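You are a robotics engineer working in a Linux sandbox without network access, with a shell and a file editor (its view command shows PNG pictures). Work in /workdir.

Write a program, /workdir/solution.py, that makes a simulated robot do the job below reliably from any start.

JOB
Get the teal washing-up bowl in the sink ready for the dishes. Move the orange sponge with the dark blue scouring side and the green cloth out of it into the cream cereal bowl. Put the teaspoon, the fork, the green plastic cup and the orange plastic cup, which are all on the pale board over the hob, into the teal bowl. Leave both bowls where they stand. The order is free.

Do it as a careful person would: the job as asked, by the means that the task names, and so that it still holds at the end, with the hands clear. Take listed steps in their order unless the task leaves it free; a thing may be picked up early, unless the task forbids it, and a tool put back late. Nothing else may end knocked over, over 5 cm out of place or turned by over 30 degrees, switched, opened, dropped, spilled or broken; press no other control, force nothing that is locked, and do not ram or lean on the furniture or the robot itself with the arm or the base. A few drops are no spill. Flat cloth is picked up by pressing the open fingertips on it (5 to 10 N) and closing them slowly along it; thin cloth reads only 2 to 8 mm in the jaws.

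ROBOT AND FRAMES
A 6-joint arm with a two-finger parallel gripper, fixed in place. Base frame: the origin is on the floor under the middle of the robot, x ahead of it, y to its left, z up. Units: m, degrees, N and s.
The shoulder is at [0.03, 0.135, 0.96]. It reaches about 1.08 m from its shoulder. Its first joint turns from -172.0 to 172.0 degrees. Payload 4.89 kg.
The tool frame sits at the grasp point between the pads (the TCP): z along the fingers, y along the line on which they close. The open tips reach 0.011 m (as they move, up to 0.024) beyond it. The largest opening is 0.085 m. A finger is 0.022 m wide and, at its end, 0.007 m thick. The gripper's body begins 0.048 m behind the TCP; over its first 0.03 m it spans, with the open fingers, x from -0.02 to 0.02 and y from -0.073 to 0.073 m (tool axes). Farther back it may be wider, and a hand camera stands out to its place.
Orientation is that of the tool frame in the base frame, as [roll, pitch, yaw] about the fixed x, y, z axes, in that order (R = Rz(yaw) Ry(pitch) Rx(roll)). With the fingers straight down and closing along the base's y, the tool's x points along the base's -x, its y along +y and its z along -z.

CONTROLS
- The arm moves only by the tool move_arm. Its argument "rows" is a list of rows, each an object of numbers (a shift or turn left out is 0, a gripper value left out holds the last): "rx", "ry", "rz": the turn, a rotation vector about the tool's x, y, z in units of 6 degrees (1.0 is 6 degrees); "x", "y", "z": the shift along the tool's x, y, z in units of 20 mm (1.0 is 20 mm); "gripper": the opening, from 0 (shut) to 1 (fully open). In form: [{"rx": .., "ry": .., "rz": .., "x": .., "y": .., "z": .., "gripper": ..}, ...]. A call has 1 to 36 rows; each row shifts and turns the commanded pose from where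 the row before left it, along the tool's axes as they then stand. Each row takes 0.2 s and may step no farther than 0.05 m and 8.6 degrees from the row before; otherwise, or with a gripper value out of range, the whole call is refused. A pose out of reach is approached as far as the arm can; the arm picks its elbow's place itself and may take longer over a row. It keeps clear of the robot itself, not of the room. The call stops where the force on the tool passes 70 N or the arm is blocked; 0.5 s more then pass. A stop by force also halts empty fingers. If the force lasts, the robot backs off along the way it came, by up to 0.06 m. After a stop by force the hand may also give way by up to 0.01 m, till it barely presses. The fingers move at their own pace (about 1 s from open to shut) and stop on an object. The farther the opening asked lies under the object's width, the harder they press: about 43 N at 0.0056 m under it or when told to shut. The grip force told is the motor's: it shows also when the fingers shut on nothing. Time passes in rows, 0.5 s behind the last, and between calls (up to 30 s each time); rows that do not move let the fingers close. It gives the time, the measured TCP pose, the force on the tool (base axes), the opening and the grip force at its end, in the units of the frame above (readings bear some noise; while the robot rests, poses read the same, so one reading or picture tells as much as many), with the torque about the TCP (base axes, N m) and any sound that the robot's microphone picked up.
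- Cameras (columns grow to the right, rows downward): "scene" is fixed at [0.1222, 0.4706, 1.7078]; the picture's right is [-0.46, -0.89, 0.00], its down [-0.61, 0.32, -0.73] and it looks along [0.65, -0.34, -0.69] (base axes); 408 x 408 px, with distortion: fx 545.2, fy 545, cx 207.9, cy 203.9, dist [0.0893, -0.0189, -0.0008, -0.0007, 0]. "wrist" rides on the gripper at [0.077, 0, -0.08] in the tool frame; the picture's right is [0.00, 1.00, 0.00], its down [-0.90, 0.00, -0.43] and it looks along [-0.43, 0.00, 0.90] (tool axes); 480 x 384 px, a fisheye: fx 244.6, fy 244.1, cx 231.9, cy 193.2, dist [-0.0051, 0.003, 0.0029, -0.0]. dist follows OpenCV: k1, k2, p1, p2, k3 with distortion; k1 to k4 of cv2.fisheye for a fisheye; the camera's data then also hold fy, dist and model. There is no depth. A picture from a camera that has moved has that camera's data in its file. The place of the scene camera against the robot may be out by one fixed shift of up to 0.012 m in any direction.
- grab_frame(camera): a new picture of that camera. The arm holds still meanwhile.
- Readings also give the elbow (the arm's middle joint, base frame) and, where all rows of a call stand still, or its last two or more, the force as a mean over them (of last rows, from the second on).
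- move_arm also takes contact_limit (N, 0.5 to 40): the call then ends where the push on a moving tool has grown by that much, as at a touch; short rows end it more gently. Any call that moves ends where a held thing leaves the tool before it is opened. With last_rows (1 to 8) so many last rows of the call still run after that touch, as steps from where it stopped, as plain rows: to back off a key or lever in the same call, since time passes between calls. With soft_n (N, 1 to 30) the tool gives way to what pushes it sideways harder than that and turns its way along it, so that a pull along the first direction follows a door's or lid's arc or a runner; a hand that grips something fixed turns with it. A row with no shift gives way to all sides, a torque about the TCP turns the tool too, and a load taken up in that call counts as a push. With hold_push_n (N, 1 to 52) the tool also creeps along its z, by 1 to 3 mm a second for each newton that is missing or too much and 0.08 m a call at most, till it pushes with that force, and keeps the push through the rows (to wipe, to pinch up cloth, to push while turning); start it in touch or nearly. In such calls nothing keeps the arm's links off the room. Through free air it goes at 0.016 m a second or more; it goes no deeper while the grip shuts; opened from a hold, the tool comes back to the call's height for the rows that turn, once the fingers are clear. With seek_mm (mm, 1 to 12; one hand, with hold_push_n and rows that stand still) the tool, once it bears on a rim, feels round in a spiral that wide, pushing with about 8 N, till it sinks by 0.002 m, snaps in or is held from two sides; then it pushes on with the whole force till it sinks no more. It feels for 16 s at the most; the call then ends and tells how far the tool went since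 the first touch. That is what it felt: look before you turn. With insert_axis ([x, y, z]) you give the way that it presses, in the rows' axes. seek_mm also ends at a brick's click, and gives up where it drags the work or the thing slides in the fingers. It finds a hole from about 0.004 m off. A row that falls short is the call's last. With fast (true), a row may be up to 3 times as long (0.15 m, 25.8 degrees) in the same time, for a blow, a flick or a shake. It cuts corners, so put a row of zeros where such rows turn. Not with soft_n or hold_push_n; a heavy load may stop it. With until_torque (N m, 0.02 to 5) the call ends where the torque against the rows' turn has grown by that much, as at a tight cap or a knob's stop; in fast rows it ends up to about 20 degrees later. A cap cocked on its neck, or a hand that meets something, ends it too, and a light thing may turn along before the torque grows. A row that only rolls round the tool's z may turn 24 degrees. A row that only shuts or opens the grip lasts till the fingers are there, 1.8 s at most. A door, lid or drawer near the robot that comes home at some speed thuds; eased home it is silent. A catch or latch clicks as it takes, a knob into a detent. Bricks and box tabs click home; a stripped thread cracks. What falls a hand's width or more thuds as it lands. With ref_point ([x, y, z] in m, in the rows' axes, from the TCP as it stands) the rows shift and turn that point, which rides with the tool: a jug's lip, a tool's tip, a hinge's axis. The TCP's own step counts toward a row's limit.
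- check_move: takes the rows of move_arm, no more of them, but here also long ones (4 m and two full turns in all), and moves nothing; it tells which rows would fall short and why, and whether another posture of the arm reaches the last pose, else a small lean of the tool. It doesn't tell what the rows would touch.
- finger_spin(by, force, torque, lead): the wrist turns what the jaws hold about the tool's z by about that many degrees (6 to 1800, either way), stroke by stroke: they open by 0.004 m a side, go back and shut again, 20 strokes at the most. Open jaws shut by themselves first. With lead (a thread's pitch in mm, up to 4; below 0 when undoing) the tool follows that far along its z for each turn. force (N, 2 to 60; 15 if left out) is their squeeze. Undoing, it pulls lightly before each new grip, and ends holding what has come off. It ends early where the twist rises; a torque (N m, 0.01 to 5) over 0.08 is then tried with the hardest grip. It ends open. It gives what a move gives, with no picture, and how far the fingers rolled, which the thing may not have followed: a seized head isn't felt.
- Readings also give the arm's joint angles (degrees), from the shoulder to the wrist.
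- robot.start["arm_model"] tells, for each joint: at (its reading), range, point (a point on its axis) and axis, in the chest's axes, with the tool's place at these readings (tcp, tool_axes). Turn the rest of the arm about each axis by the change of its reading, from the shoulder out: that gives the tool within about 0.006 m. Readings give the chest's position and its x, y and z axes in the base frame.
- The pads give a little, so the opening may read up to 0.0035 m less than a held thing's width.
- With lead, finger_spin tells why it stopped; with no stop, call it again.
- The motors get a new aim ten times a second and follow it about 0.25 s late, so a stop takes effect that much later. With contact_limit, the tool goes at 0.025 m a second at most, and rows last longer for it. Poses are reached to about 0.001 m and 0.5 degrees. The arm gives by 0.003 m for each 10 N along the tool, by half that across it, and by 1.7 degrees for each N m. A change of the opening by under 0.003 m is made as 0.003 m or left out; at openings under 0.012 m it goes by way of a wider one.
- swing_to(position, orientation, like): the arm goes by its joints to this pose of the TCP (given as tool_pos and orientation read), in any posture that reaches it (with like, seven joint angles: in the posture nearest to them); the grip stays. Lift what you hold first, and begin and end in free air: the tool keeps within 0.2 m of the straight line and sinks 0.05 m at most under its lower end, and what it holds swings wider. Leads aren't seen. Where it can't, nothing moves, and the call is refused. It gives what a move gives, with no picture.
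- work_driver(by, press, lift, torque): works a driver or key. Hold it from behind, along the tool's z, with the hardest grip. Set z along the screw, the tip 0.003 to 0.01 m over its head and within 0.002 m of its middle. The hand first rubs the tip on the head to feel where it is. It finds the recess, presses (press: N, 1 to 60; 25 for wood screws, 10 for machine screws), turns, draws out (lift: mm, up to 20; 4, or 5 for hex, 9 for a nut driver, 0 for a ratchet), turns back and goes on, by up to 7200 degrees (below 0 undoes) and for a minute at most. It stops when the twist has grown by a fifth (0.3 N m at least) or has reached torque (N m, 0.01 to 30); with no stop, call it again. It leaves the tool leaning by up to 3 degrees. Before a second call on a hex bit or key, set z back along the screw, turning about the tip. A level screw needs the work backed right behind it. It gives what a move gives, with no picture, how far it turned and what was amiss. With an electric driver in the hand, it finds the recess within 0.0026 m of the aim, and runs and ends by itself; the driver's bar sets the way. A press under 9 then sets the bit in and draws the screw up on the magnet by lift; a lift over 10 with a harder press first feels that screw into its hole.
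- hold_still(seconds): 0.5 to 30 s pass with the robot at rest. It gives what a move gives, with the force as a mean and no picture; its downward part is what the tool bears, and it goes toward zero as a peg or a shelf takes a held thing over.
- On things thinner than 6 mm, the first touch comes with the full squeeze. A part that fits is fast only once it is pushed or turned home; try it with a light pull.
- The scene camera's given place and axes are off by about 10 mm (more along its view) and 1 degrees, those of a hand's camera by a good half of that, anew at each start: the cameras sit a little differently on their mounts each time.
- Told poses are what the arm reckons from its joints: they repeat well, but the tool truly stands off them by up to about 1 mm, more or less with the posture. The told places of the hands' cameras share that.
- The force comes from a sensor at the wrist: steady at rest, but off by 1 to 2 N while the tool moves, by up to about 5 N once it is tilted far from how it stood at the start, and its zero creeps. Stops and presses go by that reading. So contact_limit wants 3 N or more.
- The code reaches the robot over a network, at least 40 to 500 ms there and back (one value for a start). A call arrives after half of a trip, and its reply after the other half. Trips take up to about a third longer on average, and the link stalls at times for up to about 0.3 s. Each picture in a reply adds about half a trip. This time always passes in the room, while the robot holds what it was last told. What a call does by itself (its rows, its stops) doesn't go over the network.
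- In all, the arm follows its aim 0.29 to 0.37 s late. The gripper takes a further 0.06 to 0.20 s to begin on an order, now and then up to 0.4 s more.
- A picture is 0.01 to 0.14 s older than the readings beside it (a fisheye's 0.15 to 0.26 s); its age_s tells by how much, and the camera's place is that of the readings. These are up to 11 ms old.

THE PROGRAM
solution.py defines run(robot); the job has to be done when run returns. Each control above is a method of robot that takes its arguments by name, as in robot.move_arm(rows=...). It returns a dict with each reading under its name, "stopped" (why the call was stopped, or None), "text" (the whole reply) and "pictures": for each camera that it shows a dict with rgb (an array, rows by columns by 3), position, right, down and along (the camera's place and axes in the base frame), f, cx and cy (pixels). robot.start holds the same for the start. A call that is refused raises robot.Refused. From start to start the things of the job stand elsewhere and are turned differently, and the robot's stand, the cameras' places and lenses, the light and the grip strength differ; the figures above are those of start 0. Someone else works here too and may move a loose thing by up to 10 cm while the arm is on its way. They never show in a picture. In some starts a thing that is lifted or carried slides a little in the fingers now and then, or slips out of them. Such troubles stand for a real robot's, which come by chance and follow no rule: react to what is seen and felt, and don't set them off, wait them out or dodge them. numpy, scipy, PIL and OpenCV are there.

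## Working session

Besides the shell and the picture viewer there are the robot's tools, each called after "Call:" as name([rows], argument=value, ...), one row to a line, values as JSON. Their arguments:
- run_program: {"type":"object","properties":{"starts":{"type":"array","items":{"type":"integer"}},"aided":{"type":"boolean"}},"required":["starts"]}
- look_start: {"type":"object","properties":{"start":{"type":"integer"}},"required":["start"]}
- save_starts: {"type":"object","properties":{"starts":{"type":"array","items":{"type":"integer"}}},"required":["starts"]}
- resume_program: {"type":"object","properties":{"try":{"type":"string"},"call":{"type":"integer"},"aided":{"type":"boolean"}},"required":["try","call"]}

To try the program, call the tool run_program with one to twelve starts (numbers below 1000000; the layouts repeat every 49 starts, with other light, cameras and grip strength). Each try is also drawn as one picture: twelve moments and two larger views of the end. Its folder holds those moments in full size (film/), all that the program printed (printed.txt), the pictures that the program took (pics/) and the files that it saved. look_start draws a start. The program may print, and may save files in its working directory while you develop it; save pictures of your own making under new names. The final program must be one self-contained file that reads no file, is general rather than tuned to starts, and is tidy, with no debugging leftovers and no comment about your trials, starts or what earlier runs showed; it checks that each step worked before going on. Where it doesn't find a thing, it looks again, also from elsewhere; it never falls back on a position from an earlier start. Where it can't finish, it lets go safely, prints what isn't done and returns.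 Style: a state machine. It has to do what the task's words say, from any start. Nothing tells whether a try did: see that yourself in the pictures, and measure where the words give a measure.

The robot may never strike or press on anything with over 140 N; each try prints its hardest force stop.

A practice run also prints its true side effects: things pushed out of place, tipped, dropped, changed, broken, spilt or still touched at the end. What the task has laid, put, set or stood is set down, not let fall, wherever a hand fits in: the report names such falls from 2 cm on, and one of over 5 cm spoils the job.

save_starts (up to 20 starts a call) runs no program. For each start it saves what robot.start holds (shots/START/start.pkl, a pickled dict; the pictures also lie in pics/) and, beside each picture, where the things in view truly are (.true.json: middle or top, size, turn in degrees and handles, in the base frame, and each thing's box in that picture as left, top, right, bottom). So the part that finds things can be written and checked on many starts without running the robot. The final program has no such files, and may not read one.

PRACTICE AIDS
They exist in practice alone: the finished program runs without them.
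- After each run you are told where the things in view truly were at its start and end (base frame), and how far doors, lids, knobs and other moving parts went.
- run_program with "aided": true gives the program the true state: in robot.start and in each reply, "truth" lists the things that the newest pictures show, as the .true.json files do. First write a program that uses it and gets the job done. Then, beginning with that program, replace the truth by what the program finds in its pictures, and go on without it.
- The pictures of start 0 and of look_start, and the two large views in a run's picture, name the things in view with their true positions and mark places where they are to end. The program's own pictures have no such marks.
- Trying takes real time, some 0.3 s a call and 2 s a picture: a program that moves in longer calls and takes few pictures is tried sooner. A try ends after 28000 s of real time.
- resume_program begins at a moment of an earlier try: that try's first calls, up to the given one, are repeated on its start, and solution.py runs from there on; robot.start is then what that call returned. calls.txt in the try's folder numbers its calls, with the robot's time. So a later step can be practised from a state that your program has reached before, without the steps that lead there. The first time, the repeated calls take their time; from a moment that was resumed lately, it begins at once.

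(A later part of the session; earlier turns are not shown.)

Call:
run_program(starts=[0,6,9,11,13,14,20,22,31,40,44,48], aided=true)

```text
start 0: the program ran to its end; ended at 15 s after 11 calls; force stops 0; side effects: none; picture: runs/014_start0/film.png
truly, at the start (base frame, m): scouring sponge middle [0.845, -0.229, 0.819]; cereal bowl middle [0.736, 0.152, 0.946], turned 0.0 degrees; microfibre cloth middle [0.824, -0.138, 0.792], its own corners [[0.768, -0.074, 0.842], [0.739, -0.21, 0.805], [0.875, -0.146, 0.812], [0.897, -0.11, 0.824]], 41% lying open; teaspoon middle [0.682, 0.306, 0.919], turned -158.0 degrees; washing-up bowl middle [0.816, -0.161, 0.824], turned -87.0 degrees; fork middle [0.762, 0.408, 0.923], turned -175.0 degrees; plastic cup middle [0.869, 0.163, 0.962], turned 78.0 degrees; plastic cup middle [0.837, 0.315, 0.962], turned 96.0 degrees
truly, at the end (base frame, m): scouring sponge middle [0.845, -0.229, 0.819]; cereal bowl middle [0.736, 0.152, 0.946], turned 0.0 degrees; microfibre cloth middle [0.824, -0.138, 0.792], its own corners [[0.768, -0.074, 0.842], [0.739, -0.21, 0.805], [0.875, -0.146, 0.812], [0.897, -0.11, 0.824]], 41% lying open; teaspoon middle [0.682, 0.306, 0.919], turned -158.0 degrees; washing-up bowl middle [0.816, -0.161, 0.824], turned -87.0 degrees; fork middle [0.762, 0.408, 0.923], turned -175.0 degrees; plastic cup middle [0.869, 0.163, 0.962], turned 78.0 degrees; plastic cup middle [0.837, 0.315, 0.962], turned 96.0 degrees; tap spout middle [0.99, -0.216, 0.982], turned to 0.0 degrees (shut 0.0, open 90.0); bottle cap middle [0.722, -0.295, 0.795], turned 80.0 degrees; hot tap middle [1.0, -0.167, 0.876], turned to 0.0 degrees (shut 0.0, open 120.0); washing-up liquid bottle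 middle [0.82, -0.313, 0.795], turned 80.0 degrees; cold tap middle [1.0, -0.269, 0.877], turned to 0.0 degrees (shut 0.0, open 120.0); spout hinge middle [1.023, -0.217, 0.879], turned to 0.0 degrees (shut 0.0, open 88.0); folding leaf middle [1.079, 0.0, 1.091], turned to -0.0 degrees (shut 0.0, open 165.0); worktop lid middle [1.115, -0.003, 1.049], turned to 97.0 degrees (shut 0.0, open 97.0)
truly, parts that move: front ring knob turns from 0 (shut) to 150 (open) degrees: 0 at the start, 0 to 0 on the way, 0 at the end; flame guard turns from 0 (shut) to 94 (open) degrees: 94 at the start, 94 to 94 on the way, 94 at the end; folding leaf turns from 0 (shut) to 165 (open) degrees: -0 at the start, -0 to -0 on the way, -0 at the end; rear ring knob turns from 0 (shut) to 150 (open) degrees: 0 at the start, 0 to 0 on the way, 0 at the end; large ring knob turns from 0 (shut) to 150 (open) degrees: 0 at the start, 0 to 0 on the way, 0 at the end; sink plug's pull ring turns from 0 (shut) to 180 (open) degrees: -0 at the start, -0 to -0 on the way, -0 at the end; tap spout turns from 0 (shut) to 90 (open) degrees: 0 at the start, 0 to 0 on the way, 0 at the end; hot tap turns from 0 (shut) to 120 (open) degrees: 0 at the start, 0 to 0 on the way, 0 at the end

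start 6: the program ran to its end; ended at 17 s after 11 calls; force stops 0; side effects: none; picture: runs/014_start6/film.png
truly, at the start (base frame, m): scouring sponge middle [0.945, -0.279, 0.819]; cereal bowl middle [0.805, 0.127, 0.946], turned -11.0 degrees; microfibre cloth middle [0.924, -0.188, 0.792], its own corners [[0.868, -0.124, 0.842], [0.839, -0.26, 0.805], [0.975, -0.196, 0.812], [0.997, -0.16, 0.824]], 41% lying open; teaspoon middle [0.899, 0.339, 0.919], turned 87.0 degrees; washing-up bowl middle [0.916, -0.211, 0.824], turned -87.0 degrees; fork middle [0.763, 0.377, 0.923], turned -160.0 degrees; plastic cup middle [0.954, 0.098, 0.962], turned -4.0 degrees; plastic cup middle [0.988, 0.285, 0.962], turned -98.0 degrees
truly, at the end (base frame, m): scouring sponge middle [0.945, -0.279, 0.819]; cereal bowl middle [0.805, 0.127, 0.946], turned -11.0 degrees; microfibre cloth middle [0.924, -0.188, 0.792], its own corners [[0.868, -0.124, 0.842], [0.839, -0.26, 0.805], [0.975, -0.196, 0.812], [0.997, -0.16, 0.824]], 41% lying open; teaspoon middle [0.899, 0.339, 0.919], turned 87.0 degrees; washing-up bowl middle [0.916, -0.211, 0.824], turned -87.0 degrees; fork middle [0.763, 0.377, 0.923], turned -160.0 degrees; plastic cup middle [0.954, 0.098, 0.962], turned -4.0 degrees; plastic cup middle [0.988, 0.285, 0.962], turned -98.0 degrees; tap spout middle [1.09, -0.266, 0.982], turned to 0.0 degrees (shut 0.0, open 90.0); bottle cap middle [0.822, -0.345, 0.795], turned 80.0 degrees; hot tap middle [1.1, -0.217, 0.876], turned to 0.0 degrees (shut 0.0, open 120.0); washing-up liquid bottle middle [0.92, -0.363, 0.795], turned 80.0 degrees; cold tap middle [1.1, -0.319, 0.877], turned to 0.0 degrees (shut 0.0, open 120.0); spout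 hinge middle [1.123, -0.267, 0.879], turned to 0.0 degrees (shut 0.0, open 88.0); folding leaf middle [1.179, -0.05, 1.091], turned to -0.0 degrees (shut 0.0, open 165.0); worktop lid middle [1.215, -0.053, 1.049], turned to 97.0 degrees (shut 0.0, open 97.0)
truly, parts that move: front ring knob turns from 0 (shut) to 150 (open) degrees: 0 at the start, 0 to 0 on the way, 0 at the end; flame guard turns from 0 (shut) to 94 (open) degrees: 94 at the start, 94 to 94 on the way, 94 at the end; folding leaf turns from 0 (shut) to 165 (open) degrees: -0 at the start, -0 to -0 on the way, -0 at the end; rear ring knob turns from 0 (shut) to 150 (open) degrees: 0 at the start, 0 to 0 on the way, 0 at the end; large ring knob turns from 0 (shut) to 150 (open) degrees: 0 at the start, 0 to 0 on the way, 0 at the end; sink plug's pull ring turns from 0 (shut) to 180 (open) degrees: -0 at the start, -0 to -0 on the way, -0 at the end; tap spout turns from 0 (shut) to 90 (open) degrees: 0 at the start, 0 to 0 on the way, 0 at the end; hot tap turns from 0 (shut) to 120 (open) degrees: 0 at the start, 0 to 0 on the way, 0 at the end

start 9: the program ran to its end; ended at 15 s after 11 calls; force stops 0; side effects: none; picture: runs/014_start9/film.png
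truly, at the start (base frame, m): scouring sponge middle [0.845, -0.229, 0.819]; cereal bowl middle [0.683, 0.156, 0.946], turned 10.0 degrees; microfibre cloth middle [0.824, -0.138, 0.792], its own corners [[0.768, -0.074, 0.842], [0.739, -0.21, 0.805], [0.875, -0.146, 0.812], [0.897, -0.11, 0.824]], 41% lying open; teaspoon middle [0.641, 0.303, 0.919], turned -167.0 degrees; washing-up bowl middle [0.816, -0.161, 0.824], turned -87.0 degrees; fork middle [0.747, 0.377, 0.923], turned -92.0 degrees; plastic cup middle [0.868, 0.121, 0.962], turned -2.0 degrees; plastic cup middle [0.88, 0.422, 0.962], turned 43.0 degrees
truly, at the end (base frame, m): scouring sponge middle [0.845, -0.229, 0.819]; cereal bowl middle [0.683, 0.156, 0.946], turned 10.0 degrees; microfibre cloth middle [0.824, -0.138, 0.792], its own corners [[0.768, -0.074, 0.842], [0.739, -0.21, 0.805], [0.875, -0.146, 0.812], [0.897, -0.11, 0.824]], 41% lying open; teaspoon middle [0.641, 0.303, 0.919], turned -167.0 degrees; washing-up bowl middle [0.816, -0.161, 0.824], turned -87.0 degrees; fork middle [0.747, 0.377, 0.923], turned -92.0 degrees; plastic cup middle [0.868, 0.121, 0.962], turned -2.0 degrees; plastic cup middle [0.88, 0.422, 0.962], turned 43.0 degrees; tap spout middle [0.99, -0.216, 0.982], turned to 0.0 degrees (shut 0.0, open 90.0); bottle cap middle [0.722, -0.295, 0.795], turned 80.0 degrees; hot tap middle [1.0, -0.167, 0.876], turned to 0.0 degrees (shut 0.0, open 120.0); washing-up liquid bottle middle [0.82, -0.313, 0.795], turned 80.0 degrees; cold tap middle [1.0, -0.269, 0.877], turned to 0.0 degrees (shut 0.0, open 120.0); spout hinge middle [1.023, -0.217, 0.879], turned to 0.0 degrees (shut 0.0, open 88.0); folding leaf middle [1.079, 0.0, 1.091], turned to -0.0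 degrees (shut 0.0, open 165.0); worktop lid middle [1.115, -0.003, 1.049], turned to 97.0 degrees (shut 0.0, open 97.0)
truly, parts that move: front ring knob turns from 0 (shut) to 150 (open) degrees: 0 at the start, 0 to 0 on the way, 0 at the end; flame guard turns from 0 (shut) to 94 (open) degrees: 94 at the start, 94 to 94 on the way, 94 at the end; folding leaf turns from 0 (shut) to 165 (open) degrees: -0 at the start, -0 to -0 on the way, -0 at the end; rear ring knob turns from 0 (shut) to 150 (open) degrees: 0 at the start, 0 to 0 on the way, 0 at the end; sink plug's pull ring turns from 0 (shut) to 180 (open) degrees: -0 at the start, -0 to -0 on the way, -0 at the end; large ring knob turns from 0 (shut) to 150 (open) degrees: 0 at the start, 0 to 0 on the way, 0 at the end; tap spout turns from 0 (shut) to 90 (open) degrees: 0 at the start, 0 to 0 on the way, 0 at the end; hot tap turns from 0 (shut) to 120 (open) degrees: 0 at the start, 0 to 0 on the way, 0 at the end

start 11: the program ran to its end; ended at 14 s after 11 calls; force stops 0; side effects: none; picture: runs/014_start11/film.png
truly, at the start (base frame, m): scouring sponge middle [0.945, -0.179, 0.819]; cereal bowl middle [0.79, 0.23, 0.946], turned -90.0 degrees; microfibre cloth middle [0.924, -0.088, 0.792], its own corners [[0.868, -0.024, 0.842], [0.839, -0.16, 0.805], [0.975, -0.096, 0.812], [0.997, -0.06, 0.824]], 41% lying open; teaspoon middle [0.724, 0.35, 0.919], turned 8.0 degrees; washing-up bowl middle [0.916, -0.111, 0.824], turned -87.0 degrees; fork middle [0.741, 0.427, 0.923], turned 167.0 degrees; plastic cup middle [0.929, 0.204, 0.962], turned -117.0 degrees; plastic cup middle [0.999, 0.422, 0.962], turned -1.0 degrees
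truly, at the end (base frame, m): scouring sponge middle [0.945, -0.179, 0.819]; cereal bowl middle [0.79, 0.23, 0.946], turned -90.0 degrees; microfibre cloth middle [0.924, -0.088, 0.792], its own corners [[0.868, -0.024, 0.842], [0.839, -0.16, 0.805], [0.975, -0.096, 0.812], [0.997, -0.06, 0.824]], 41% lying open; teaspoon middle [0.724, 0.35, 0.919], turned 8.0 degrees; washing-up bowl middle [0.916, -0.111, 0.824], turned -87.0 degrees; fork middle [0.741, 0.427, 0.923], turned 167.0 degrees; plastic cup middle [0.929, 0.204, 0.962], turned -117.0 degrees; plastic cup middle [0.999, 0.422, 0.962], turned -1.0 degrees; tap spout middle [1.09, -0.166, 0.982], turned to 0.0 degrees (shut 0.0, open 90.0); bottle cap middle [0.822, -0.245, 0.795], turned 80.0 degrees; hot tap middle [1.1, -0.117, 0.876], turned to 0.0 degrees (shut 0.0, open 120.0); washing-up liquid bottle middle [0.921, -0.263, 0.795], turned 80.0 degrees; cold tap middle [1.1, -0.219, 0.877], turned to 0.0 degrees (shut 0.0, open 120.0); spout hinge middle [1.123, -0.167, 0.879], turned to 0.0 degrees (shut 0.0, open 88.0); folding leaf middle [1.179, 0.05, 1.091], turned to -0.0 degrees (shut 0.0, open 165.0); worktop lid middle [1.215, 0.047, 1.049], turned to 97.0 degrees (shut 0.0, open 97.0)
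truly, parts that move: front ring knob turns from 0 (shut) to 150 (open) degrees: 0 at the start, 0 to 0 on the way, 0 at the end; flame guard turns from 0 (shut) to 94 (open) degrees: 94 at the start, 94 to 94 on the way, 94 at the end; folding leaf turns from 0 (shut) to 165 (open) degrees: -0 at the start, -0 to -0 on the way, -0 at the end; rear ring knob turns from 0 (shut) to 150 (open) degrees: 0 at the start, 0 to 0 on the way, 0 at the end; sink plug's pull ring turns from 0 (shut) to 180 (open) degrees: -0 at the start, -0 to -0 on the way, -0 at the end; tap spout turns from 0 (shut) to 90 (open) degrees: 0 at the start, 0 to 0 on the way, 0 at the end; hot tap turns from 0 (shut) to 120 (open) degrees: 0 at the start, 0 to 0 on the way, 0 at the end; cold tap turns from 0 (shut) to 120 (open) degrees: 0 at the start, 0 to 0 on the way, 0 at the end

start 13: the program ran to its end; ended at 14 s after 11 calls; force stops 0; side effects: none; picture: runs/014_start13/film.png
truly, at the start (base frame, m): scouring sponge middle [0.845, -0.229, 0.819]; cereal bowl middle [0.69, 0.18, 0.946], turned -90.0 degrees; microfibre cloth middle [0.824, -0.138, 0.792], its own corners [[0.768, -0.074, 0.842], [0.739, -0.21, 0.805], [0.875, -0.146, 0.812], [0.897, -0.11, 0.824]], 41% lying open; teaspoon middle [0.619, 0.42, 0.919], turned 60.0 degrees; washing-up bowl middle [0.816, -0.161, 0.824], turned -87.0 degrees; fork middle [0.819, 0.444, 0.923], turned -174.0 degrees; plastic cup middle [0.873, 0.165, 0.962], turned 113.0 degrees; plastic cup middle [0.851, 0.298, 0.962], turned 104.0 degrees
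truly, at the end (base frame, m): scouring sponge middle [0.845, -0.229, 0.819]; cereal bowl middle [0.69, 0.18, 0.946], turned -90.0 degrees; microfibre cloth middle [0.824, -0.138, 0.792], its own corners [[0.768, -0.074, 0.842], [0.739, -0.21, 0.805], [0.875, -0.146, 0.812], [0.897, -0.11, 0.824]], 41% lying open; teaspoon middle [0.619, 0.42, 0.919], turned 60.0 degrees; washing-up bowl middle [0.816, -0.161, 0.824], turned -87.0 degrees; fork middle [0.819, 0.444, 0.923], turned -174.0 degrees; plastic cup middle [0.873, 0.165, 0.962], turned 113.0 degrees; plastic cup middle [0.851, 0.298, 0.962], turned 104.0 degrees; tap spout middle [0.99, -0.216, 0.982], turned to 0.0 degrees (shut 0.0, open 90.0); bottle cap middle [0.722, -0.295, 0.795], turned 80.0 degrees; hot tap middle [1.0, -0.167, 0.876], turned to 0.0 degrees (shut 0.0, open 120.0); washing-up liquid bottle middle [0.82, -0.313, 0.795], turned 80.0 degrees; cold tap middle [1.0, -0.269, 0.877], turned to 0.0 degrees (shut 0.0, open 120.0); spout hinge middle [1.023, -0.217, 0.879], turned to 0.0 degrees (shut 0.0, open 88.0); folding leaf middle [1.079, 0.0, 1.091], turned to -0.0 degrees (shut 0.0, open 165.0); worktop lid middle [1.115, -0.003, 1.049], turned to 97.0 degrees (shut 0.0, open 97.0)
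truly, parts that move: front ring knob turns from 0 (shut) to 150 (open) degrees: 0 at the start, 0 to 0 on the way, 0 at the end; flame guard turns from 0 (shut) to 94 (open) degrees: 94 at the start, 94 to 94 on the way, 94 at the end; folding leaf turns from 0 (shut) to 165 (open) degrees: -0 at the start, -0 to -0 on the way, -0 at the end; rear ring knob turns from 0 (shut) to 150 (open) degrees: 0 at the start, 0 to 0 on the way, 0 at the end; large ring knob turns from 0 (shut) to 150 (open) degrees: 0 at the start, 0 to 0 on the way, 0 at the end; sink plug's pull ring turns from 0 (shut) to 180 (open) degrees: -0 at the start, -0 to -0 on the way, -0 at the end; tap spout turns from 0 (shut) to 90 (open) degrees: 0 at the start, 0 to 0 on the way, 0 at the end; hot tap turns from 0 (shut) to 120 (open) degrees: 0 at the start, 0 to 0 on the way, 0 at the end

start 14: the program ran to its end; ended at 15 s after 11 calls; force stops 0; side effects: none; picture: runs/014_start14/film.png
truly, at the start (base frame, m): scouring sponge middle [0.945, -0.179, 0.819]; cereal bowl middle [0.799, 0.206, 0.946], turned -92.0 degrees; microfibre cloth middle [0.924, -0.088, 0.792], its own corners [[0.868, -0.024, 0.842], [0.839, -0.16, 0.805], [0.975, -0.096, 0.812], [0.997, -0.06, 0.824]], 41% lying open; teaspoon middle [0.965, 0.302, 0.919], turned 176.0 degrees; washing-up bowl middle [0.916, -0.111, 0.824], turned -87.0 degrees; fork middle [0.722, 0.353, 0.923], turned -156.0 degrees; plastic cup middle [0.99, 0.211, 0.962], turned -176.0 degrees; plastic cup middle [0.914, 0.449, 0.962], turned -104.0 degrees
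truly, at the end (base frame, m): scouring sponge middle [0.945, -0.179, 0.819]; cereal bowl middle [0.799, 0.206, 0.946], turned -92.0 degrees; microfibre cloth middle [0.924, -0.088, 0.792], its own corners [[0.868, -0.024, 0.842], [0.839, -0.16, 0.805], [0.975, -0.096, 0.812], [0.997, -0.06, 0.824]], 41% lying open; teaspoon middle [0.965, 0.302, 0.919], turned 176.0 degrees; washing-up bowl middle [0.916, -0.111, 0.824], turned -87.0 degrees; fork middle [0.722, 0.353, 0.923], turned -156.0 degrees; plastic cup middle [0.99, 0.211, 0.962], turned -176.0 degrees; plastic cup middle [0.914, 0.449, 0.962], turned -104.0 degrees; tap spout middle [1.09, -0.166, 0.982], turned to 0.0 degrees (shut 0.0, open 90.0); bottle cap middle [0.822, -0.245, 0.795], turned 80.0 degrees; hot tap middle [1.1, -0.117, 0.876], turned to 0.0 degrees (shut 0.0, open 120.0); washing-up liquid bottle middle [0.921, -0.263, 0.795], turned 80.0 degrees; cold tap middle [1.1, -0.219, 0.877], turned to 0.0 degrees (shut 0.0, open 120.0); spout hinge middle [1.123, -0.167, 0.879], turned to 0.0 degrees (shut 0.0, open 88.0); folding leaf middle [1.179, 0.05, 1.091], turned to -0.0 degrees (shut 0.0, open 165.0); worktop lid middle [1.215, 0.047, 1.049], turned to 97.0 degrees (shut 0.0, open 97.0)
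truly, parts that move: front ring knob turns from 0 (shut) to 150 (open) degrees: 0 at the start, 0 to 0 on the way, 0 at the end; flame guard turns from 0 (shut) to 94 (open) degrees: 94 at the start, 94 to 94 on the way, 94 at the end; folding leaf turns from 0 (shut) to 165 (open) degrees: -0 at the start, -0 to -0 on the way, -0 at the end; rear ring knob turns from 0 (shut) to 150 (open) degrees: 0 at the start, 0 to 0 on the way, 0 at the end; sink plug's pull ring turns from 0 (shut) to 180 (open) degrees: -0 at the start, -0 to -0 on the way, -0 at the end; large ring knob turns from 0 (shut) to 150 (open) degrees: 0 at the start, 0 to 0 on the way, 0 at the end; tap spout turns from 0 (shut) to 90 (open) degrees: 0 at the start, 0 to 0 on the way, 0 at the end; hot tap turns from 0 (shut) to 120 (open) degrees: 0 at the start, 0 to 0 on the way, 0 at the end

start 20: the program ran to its end; ended at 14 s after 11 calls; force stops 0; side effects: none; picture: runs/014_start20/film.png
truly, at the start (base frame, m): scouring sponge middle [0.845, -0.179, 0.819]; cereal bowl middle [0.66, 0.236, 0.946], turned -107.0 degrees; microfibre cloth middle [0.824, -0.088, 0.792], its own corners [[0.768, -0.024, 0.842], [0.739, -0.16, 0.805], [0.875, -0.096, 0.812], [0.897, -0.06, 0.824]], 41% lying open; teaspoon middle [0.839, 0.318, 0.919], turned -159.0 degrees; washing-up bowl middle [0.816, -0.111, 0.824], turned -87.0 degrees; fork middle [0.639, 0.407, 0.923], turned 11.0 degrees; plastic cup middle [0.831, 0.179, 0.962], turned -7.0 degrees; plastic cup middle [0.891, 0.425, 0.962], turned -89.0 degrees
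truly, at the end (base frame, m): scouring sponge middle [0.845, -0.179, 0.819]; cereal bowl middle [0.66, 0.236, 0.946], turned -107.0 degrees; microfibre cloth middle [0.824, -0.088, 0.792], its own corners [[0.768, -0.024, 0.842], [0.739, -0.16, 0.805], [0.875, -0.096, 0.812], [0.897, -0.06, 0.824]], 41% lying open; teaspoon middle [0.839, 0.318, 0.919], turned -159.0 degrees; washing-up bowl middle [0.816, -0.111, 0.824], turned -87.0 degrees; fork middle [0.639, 0.407, 0.923], turned 11.0 degrees; plastic cup middle [0.831, 0.179, 0.962], turned -7.0 degrees; plastic cup middle [0.891, 0.425, 0.962], turned -89.0 degrees; tap spout middle [0.99, -0.166, 0.982], turned to 0.0 degrees (shut 0.0, open 90.0); bottle cap middle [0.722, -0.245, 0.795], turned 80.0 degrees; hot tap middle [1.0, -0.117, 0.876], turned to 0.0 degrees (shut 0.0, open 120.0); washing-up liquid bottle middle [0.821, -0.263, 0.795], turned 80.0 degrees; cold tap middle [1.0, -0.219, 0.877], turned to 0.0 degrees (shut 0.0, open 120.0); spout hinge middle [1.023, -0.167, 0.879], turned to 0.0 degrees (shut 0.0, open 88.0); folding leaf middle [1.079, 0.05, 1.091], turned to -0.0 degrees (shut 0.0, open 165.0); worktop lid middle [1.115, 0.047, 1.049], turned to 97.0 degrees (shut 0.0, open 97.0)
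truly, parts that move: front ring knob turns from 0 (shut) to 150 (open) degrees: 0 at the start, 0 to 0 on the way, 0 at the end; flame guard turns from 0 (shut) to 94 (open) degrees: 94 at the start, 94 to 94 on the way, 94 at the end; folding leaf turns from 0 (shut) to 165 (open) degrees: -0 at the start, -0 to -0 on the way, -0 at the end; rear ring knob turns from 0 (shut) to 150 (open) degrees: 0 at the start, 0 to 0 on the way, 0 at the end; sink plug's pull ring turns from 0 (shut) to 180 (open) degrees: -0 at the start, -0 to -0 on the way, -0 at the end; tap spout turns from 0 (shut) to 90 (open) degrees: 0 at the start, 0 to 0 on the way, 0 at the end; hot tap turns from 0 (shut) to 120 (open) degrees: 0 at the start, 0 to 0 on the way, 0 at the end; cold tap turns from 0 (shut) to 120 (open) degrees: 0 at the start, 0 to 0 on the way, 0 at the end

start 22: the program ran to its end; ended at 14 s after 11 calls; force stops 0; side effects: none; picture: runs/014_start22/film.png
truly, at the start (base frame, m): scouring sponge middle [0.895, -0.229, 0.819]; cereal bowl middle [0.761, 0.157, 0.946], turned -81.0 degrees; microfibre cloth middle [0.874, -0.138, 0.792], its own corners [[0.818, -0.074, 0.842], [0.789, -0.21, 0.805], [0.925, -0.146, 0.812], [0.947, -0.11, 0.824]], 41% lying open; teaspoon middle [0.652, 0.336, 0.919], turned 9.0 degrees; washing-up bowl middle [0.866, -0.161, 0.824], turned -87.0 degrees; fork middle [0.901, 0.417, 0.923], turned 172.0 degrees; plastic cup middle [0.931, 0.123, 0.962], turned -170.0 degrees; plastic cup middle [0.878, 0.329, 0.962], turned -100.0 degrees; hob cover board middle [0.787, 0.279, 0.906], turned -93.0 degrees
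truly, at the end (base frame, m): scouring sponge middle [0.895, -0.229, 0.819]; cereal bowl middle [0.761, 0.157, 0.946], turned -81.0 degrees; microfibre cloth middle [0.874, -0.138, 0.792], its own corners [[0.818, -0.074, 0.842], [0.789, -0.21, 0.805], [0.925, -0.146, 0.812], [0.947, -0.11, 0.824]], 41% lying open; teaspoon middle [0.652, 0.336, 0.919], turned 9.0 degrees; washing-up bowl middle [0.866, -0.161, 0.824], turned -87.0 degrees; fork middle [0.901, 0.417, 0.923], turned 172.0 degrees; plastic cup middle [0.931, 0.123, 0.962], turned -170.0 degrees; plastic cup middle [0.878, 0.329, 0.962], turned -100.0 degrees; tap spout middle [1.04, -0.216, 0.982], turned to 0.0 degrees (shut 0.0, open 90.0); bottle cap middle [0.772, -0.295, 0.795], turned 80.0 degrees; hot tap middle [1.05, -0.167, 0.876], turned to 0.0 degrees (shut 0.0, open 120.0); washing-up liquid bottle middle [0.87, -0.313, 0.795], turned 80.0 degrees; cold tap middle [1.05, -0.269, 0.877], turned to 0.0 degrees (shut 0.0, open 120.0); spout hinge middle [1.073, -0.217, 0.879], turned to 0.0 degrees (shut 0.0, open 88.0); folding leaf middle [1.129, 0.0, 1.091], turned to -0.0 degrees (shut 0.0, open 165.0); worktop lid middle [1.165, -0.003, 1.049], turned to 97.0 degrees (shut 0.0, open 97.0)
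truly, parts that move: flame guard turns from 0 (shut) to 94 (open) degrees: 94 at the start, 94 to 94 on the way, 94 at the end; folding leaf turns from 0 (shut) to 165 (open) degrees: -0 at the start, -0 to -0 on the way, -0 at the end; front ring knob turns from 0 (shut) to 150 (open) degrees: 0 at the start, 0 to 0 on the way, 0 at the end; sink plug's pull ring turns from 0 (shut) to 180 (open) degrees: -0 at the start, -0 to -0 on the way, -0 at the end; tap spout turns from 0 (shut) to 90 (open) degrees: 0 at the start, 0 to 0 on the way, 0 at the end; hot tap turns from 0 (shut) to 120 (open) degrees: 0 at the start, 0 to 0 on the way, 0 at the end; cold tap turns from 0 (shut) to 120 (open) degrees: 0 at the start, 0 to 0 on the way, 0 at the end; spout hinge turns from 0 (shut) to 88 (open) degrees: 0 at the start, 0 to 0 on the way, 0 at the end

start 31: the program ran to its end; ended at 17 s after 11 calls; force stops 0; side effects: none; picture: runs/014_start31/film.png
truly, at the start (base frame, m): scouring sponge middle [0.895, -0.229, 0.819]; cereal bowl middle [0.721, 0.168, 0.946], turned -151.0 degrees; microfibre cloth middle [0.874, -0.138, 0.792], its own corners [[0.818, -0.074, 0.842], [0.789, -0.21, 0.805], [0.925, -0.146, 0.812], [0.947, -0.11, 0.824]], 41% lying open; teaspoon middle [0.738, 0.41, 0.919], turned -129.0 degrees; washing-up bowl middle [0.866, -0.161, 0.824], turned -87.0 degrees; fork middle [0.638, 0.393, 0.923], turned 87.0 degrees; plastic cup middle [0.921, 0.144, 0.962], turned -42.0 degrees; plastic cup middle [0.934, 0.413, 0.962], turned 5.0 degrees
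truly, at the end (base frame, m): scouring sponge middle [0.895, -0.229, 0.819]; cereal bowl middle [0.721, 0.168, 0.946], turned -151.0 degrees; microfibre cloth middle [0.874, -0.138, 0.792], its own corners [[0.818, -0.074, 0.842], [0.789, -0.21, 0.805], [0.925, -0.146, 0.812], [0.947, -0.11, 0.824]], 41% lying open; teaspoon middle [0.738, 0.41, 0.919], turned -129.0 degrees; washing-up bowl middle [0.866, -0.161, 0.824], turned -87.0 degrees; fork middle [0.638, 0.393, 0.923], turned 87.0 degrees; plastic cup middle [0.921, 0.144, 0.962], turned -42.0 degrees; plastic cup middle [0.934, 0.413, 0.962], turned 5.0 degrees; tap spout middle [1.04, -0.216, 0.982], turned to 0.0 degrees (shut 0.0, open 90.0); bottle cap middle [0.772, -0.295, 0.795], turned 80.0 degrees; hot tap middle [1.05, -0.167, 0.876], turned to 0.0 degrees (shut 0.0, open 120.0); washing-up liquid bottle middle [0.87, -0.313, 0.795], turned 80.0 degrees; cold tap middle [1.05, -0.269, 0.877], turned to 0.0 degrees (shut 0.0, open 120.0); spout hinge middle [1.073, -0.217, 0.879], turned to 0.0 degrees (shut 0.0, open 88.0); folding leaf middle [1.129, 0.0, 1.091], turned to -0.0 degrees (shut 0.0, open 165.0); worktop lid middle [1.165, -0.003, 1.049], turned to 97.0 degrees (shut 0.0, open 97.0)
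truly, parts that move: front ring knob turns from 0 (shut) to 150 (open) degrees: 0 at the start, 0 to 0 on the way, 0 at the end; flame guard turns from 0 (shut) to 94 (open) degrees: 94 at the start, 94 to 94 on the way, 94 at the end; folding leaf turns from 0 (shut) to 165 (open) degrees: -0 at the start, -0 to -0 on the way, -0 at the end; rear ring knob turns from 0 (shut) to 150 (open) degrees: 0 at the start, 0 to 0 on the way, 0 at the end; sink plug's pull ring turns from 0 (shut) to 180 (open) degrees: -0 at the start, -0 to -0 on the way, -0 at the end; large ring knob turns from 0 (shut) to 150 (open) degrees: 0 at the start, 0 to 0 on the way, 0 at the end; tap spout turns from 0 (shut) to 90 (open) degrees: 0 at the start, 0 to 0 on the way, 0 at the end; hot tap turns from 0 (shut) to 120 (open) degrees: 0 at the start, 0 to 0 on the way, 0 at the end

start 40: the program ran to its end; ended at 15 s after 11 calls; force stops 0; side effects: none; picture: runs/014_start40/film.png
truly, at the start (base frame, m): scouring sponge middle [0.845, -0.179, 0.819]; cereal bowl middle [0.665, 0.223, 0.946], turned -103.0 degrees; microfibre cloth middle [0.824, -0.088, 0.792], its own corners [[0.768, -0.024, 0.842], [0.739, -0.16, 0.805], [0.875, -0.096, 0.812], [0.897, -0.06, 0.824]], 41% lying open; teaspoon middle [0.663, 0.359, 0.919], turned -3.0 degrees; washing-up bowl middle [0.816, -0.111, 0.824], turned -87.0 degrees; fork middle [0.691, 0.501, 0.923], turned -1.0 degrees; plastic cup middle [0.836, 0.24, 0.962], turned -151.0 degrees; plastic cup middle [0.842, 0.356, 0.962], turned 137.0 degrees
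truly, at the end (base frame, m): scouring sponge middle [0.845, -0.179, 0.819]; cereal bowl middle [0.665, 0.223, 0.946], turned -103.0 degrees; microfibre cloth middle [0.824, -0.088, 0.792], its own corners [[0.768, -0.024, 0.842], [0.739, -0.16, 0.805], [0.875, -0.096, 0.812], [0.897, -0.06, 0.824]], 41% lying open; teaspoon middle [0.663, 0.359, 0.919], turned -3.0 degrees; washing-up bowl middle [0.816, -0.111, 0.824], turned -87.0 degrees; fork middle [0.691, 0.501, 0.923], turned -1.0 degrees; plastic cup middle [0.836, 0.24, 0.962], turned -151.0 degrees; plastic cup middle [0.842, 0.356, 0.962], turned 137.0 degrees; tap spout middle [0.99, -0.166, 0.982], turned to 0.0 degrees (shut 0.0, open 90.0); bottle cap middle [0.722, -0.245, 0.795], turned 80.0 degrees; hot tap middle [1.0, -0.117, 0.876], turned to 0.0 degrees (shut 0.0, open 120.0); washing-up liquid bottle middle [0.821, -0.263, 0.795], turned 80.0 degrees; cold tap middle [1.0, -0.219, 0.877], turned to 0.0 degrees (shut 0.0, open 120.0); spout hinge middle [1.023, -0.167, 0.879], turned to 0.0 degrees (shut 0.0, open 88.0); folding leaf middle [1.079, 0.05, 1.091], turned to -0.0 degrees (shut 0.0, open 165.0); worktop lid middle [1.115, 0.047, 1.049], turned to 97.0 degrees (shut 0.0, open 97.0)
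truly, parts that move: front ring knob turns from 0 (shut) to 150 (open) degrees: 0 at the start, 0 to 0 on the way, 0 at the end; flame guard turns from 0 (shut) to 94 (open) degrees: 94 at the start, 94 to 94 on the way, 94 at the end; folding leaf turns from 0 (shut) to 165 (open) degrees: -0 at the start, -0 to -0 on the way, -0 at the end; rear ring knob turns from 0 (shut) to 150 (open) degrees: 0 at the start, 0 to 0 on the way, 0 at the end; sink plug's pull ring turns from 0 (shut) to 180 (open) degrees: -0 at the start, -0 to -0 on the way, -0 at the end; large ring knob turns from 0 (shut) to 150 (open) degrees: 0 at the start, 0 to 0 on the way, 0 at the end; tap spout turns from 0 (shut) to 90 (open) degrees: 0 at the start, 0 to 0 on the way, 0 at the end; hot tap turns from 0 (shut) to 120 (open) degrees: 0 at the start, 0 to 0 on the way, 0 at the end

start 44: the program ran to its end; ended at 17 s after 11 calls; force stops 0; side effects: none; picture: runs/014_start44/film.png
truly, at the start (base frame, m): scouring sponge middle [0.945, -0.229, 0.819]; cereal bowl middle [0.783, 0.155, 0.946], turned 92.0 degrees; microfibre cloth middle [0.924, -0.138, 0.792], its own corners [[0.868, -0.074, 0.842], [0.839, -0.21, 0.805], [0.975, -0.146, 0.812], [0.997, -0.11, 0.824]], 41% lying open; teaspoon middle [0.79, 0.33, 0.919], turned 0.0 degrees; washing-up bowl middle [0.916, -0.16, 0.824], turned -87.0 degrees; fork middle [0.79, 0.42, 0.923], turned 0.0 degrees; plastic cup middle [0.978, 0.128, 0.962], turned 64.0 degrees; plastic cup middle [0.951, 0.42, 0.962], turned 178.0 degrees
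truly, at the end (base frame, m): scouring sponge middle [0.945, -0.229, 0.819]; cereal bowl middle [0.783, 0.155, 0.946], turned 92.0 degrees; microfibre cloth middle [0.924, -0.138, 0.792], its own corners [[0.868, -0.074, 0.842], [0.839, -0.21, 0.805], [0.975, -0.146, 0.812], [0.997, -0.11, 0.824]], 41% lying open; teaspoon middle [0.79, 0.33, 0.919], turned 0.0 degrees; washing-up bowl middle [0.916, -0.16, 0.824], turned -87.0 degrees; fork middle [0.79, 0.42, 0.923], turned 0.0 degrees; plastic cup middle [0.978, 0.128, 0.962], turned 64.0 degrees; plastic cup middle [0.951, 0.42, 0.962], turned 178.0 degrees; tap spout middle [1.09, -0.216, 0.982], turned to 0.0 degrees (shut 0.0, open 90.0); bottle cap middle [0.822, -0.295, 0.795], turned 80.0 degrees; hot tap middle [1.101, -0.167, 0.876], turned to 0.0 degrees (shut 0.0, open 120.0); washing-up liquid bottle middle [0.921, -0.313, 0.795], turned 80.0 degrees; cold tap middle [1.101, -0.269, 0.877], turned to 0.0 degrees (shut 0.0, open 120.0); spout hinge middle [1.123, -0.217, 0.879], turned to 0.0 degrees (shut 0.0, open 88.0); folding leaf middle [1.179, 0.0, 1.091], turned to -0.0 degrees (shut 0.0, open 165.0); worktop lid middle [1.215, -0.003, 1.049], turned to 97.0 degrees (shut 0.0, open 97.0)
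truly, parts that move: front ring knob turns from 0 (shut) to 150 (open) degrees: 0 at the start, 0 to 0 on the way, 0 at the end; flame guard turns from 0 (shut) to 94 (open) degrees: 94 at the start, 94 to 94 on the way, 94 at the end; folding leaf turns from 0 (shut) to 165 (open) degrees: -0 at the start, -0 to -0 on the way, -0 at the end; rear ring knob turns from 0 (shut) to 150 (open) degrees: 0 at the start, 0 to 0 on the way, 0 at the end; sink plug's pull ring turns from 0 (shut) to 180 (open) degrees: -0 at the start, -0 to -0 on the way, -0 at the end; tap spout turns from 0 (shut) to 90 (open) degrees: 0 at the start, 0 to 0 on the way, 0 at the end; hot tap turns from 0 (shut) to 120 (open) degrees: 0 at the start, 0 to 0 on the way, 0 at the end; cold tap turns from 0 (shut) to 120 (open) degrees: 0 at the start, 0 to 0 on the way, 0 at the end

start 48: the program ran to its end; ended at 21 s after 11 calls; force stops 0; side effects: none; picture: runs/014_start48/film.png
truly, at the start (base frame, m): scouring sponge middle [0.945, -0.229, 0.819]; cereal bowl middle [0.79, 0.18, 0.946], turned -90.0 degrees; microfibre cloth middle [0.924, -0.138, 0.792], its own corners [[0.868, -0.074, 0.842], [0.839, -0.21, 0.805], [0.975, -0.146, 0.812], [0.997, -0.11, 0.824]], 41% lying open; teaspoon middle [0.823, 0.335, 0.919], turned -180.0 degrees; washing-up bowl middle [0.916, -0.161, 0.824], turned -87.0 degrees; fork middle [0.688, 0.289, 0.923], turned 91.0 degrees; plastic cup middle [0.962, 0.149, 0.962], turned -150.0 degrees; plastic cup middle [0.982, 0.306, 0.962], turned 114.0 degrees
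truly, at the end (base frame, m): scouring sponge middle [0.945, -0.229, 0.819]; cereal bowl middle [0.79, 0.18, 0.946], turned -90.0 degrees; microfibre cloth middle [0.924, -0.138, 0.792], its own corners [[0.868, -0.074, 0.842], [0.839, -0.21, 0.805], [0.975, -0.146, 0.812], [0.997, -0.11, 0.824]], 41% lying open; teaspoon middle [0.823, 0.335, 0.919], turned -180.0 degrees; washing-up bowl middle [0.916, -0.161, 0.824], turned -87.0 degrees; fork middle [0.688, 0.289, 0.923], turned 91.0 degrees; plastic cup middle [0.962, 0.149, 0.962], turned -150.0 degrees; plastic cup middle [0.982, 0.306, 0.962], turned 114.0 degrees; tap spout middle [1.09, -0.216, 0.982], turned to 0.0 degrees (shut 0.0, open 90.0); bottle cap middle [0.822, -0.295, 0.795], turned 80.0 degrees; hot tap middle [1.1, -0.167, 0.876], turned to 0.0 degrees (shut 0.0, open 120.0); washing-up liquid bottle middle [0.92, -0.313, 0.795], turned 80.0 degrees; cold tap middle [1.1, -0.269, 0.877], turned to 0.0 degrees (shut 0.0, open 120.0); spout hinge middle [1.123, -0.217, 0.879], turned to 0.0 degrees (shut 0.0, open 88.0); folding leaf middle [1.179, 0.0, 1.091], turned to -0.0 degrees (shut 0.0, open 165.0); worktop lid middle [1.215, -0.003, 1.049], turned to 97.0 degrees (shut 0.0, open 97.0)
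truly, parts that move: front ring knob turns from 0 (shut) to 150 (open) degrees: 0 at the start, 0 to 0 on the way, 0 at the end; flame guard turns from 0 (shut) to 94 (open) degrees: 94 at the start, 94 to 94 on the way, 94 at the end; folding leaf turns from 0 (shut) to 165 (open) degrees: -0 at the start, -0 to -0 on the way, -0 at the end; rear ring knob turns from 0 (shut) to 150 (open) degrees: 0 at the start, 0 to 0 on the way, 0 at the end; sink plug's pull ring turns from 0 (shut) to 180 (open) degrees: -0 at the start, -0 to -0 on the way, -0 at the end; tap spout turns from 0 (shut) to 90 (open) degrees: 0 at the start, 0 to 0 on the way, 0 at the end; hot tap turns from 0 (shut) to 120 (open) degrees: 0 at the start, 0 to 0 on the way, 0 at the end; cold tap turns from 0 (shut) to 120 (open) degrees: 0 at the start, 0 to 0 on the way, 0 at the end
```

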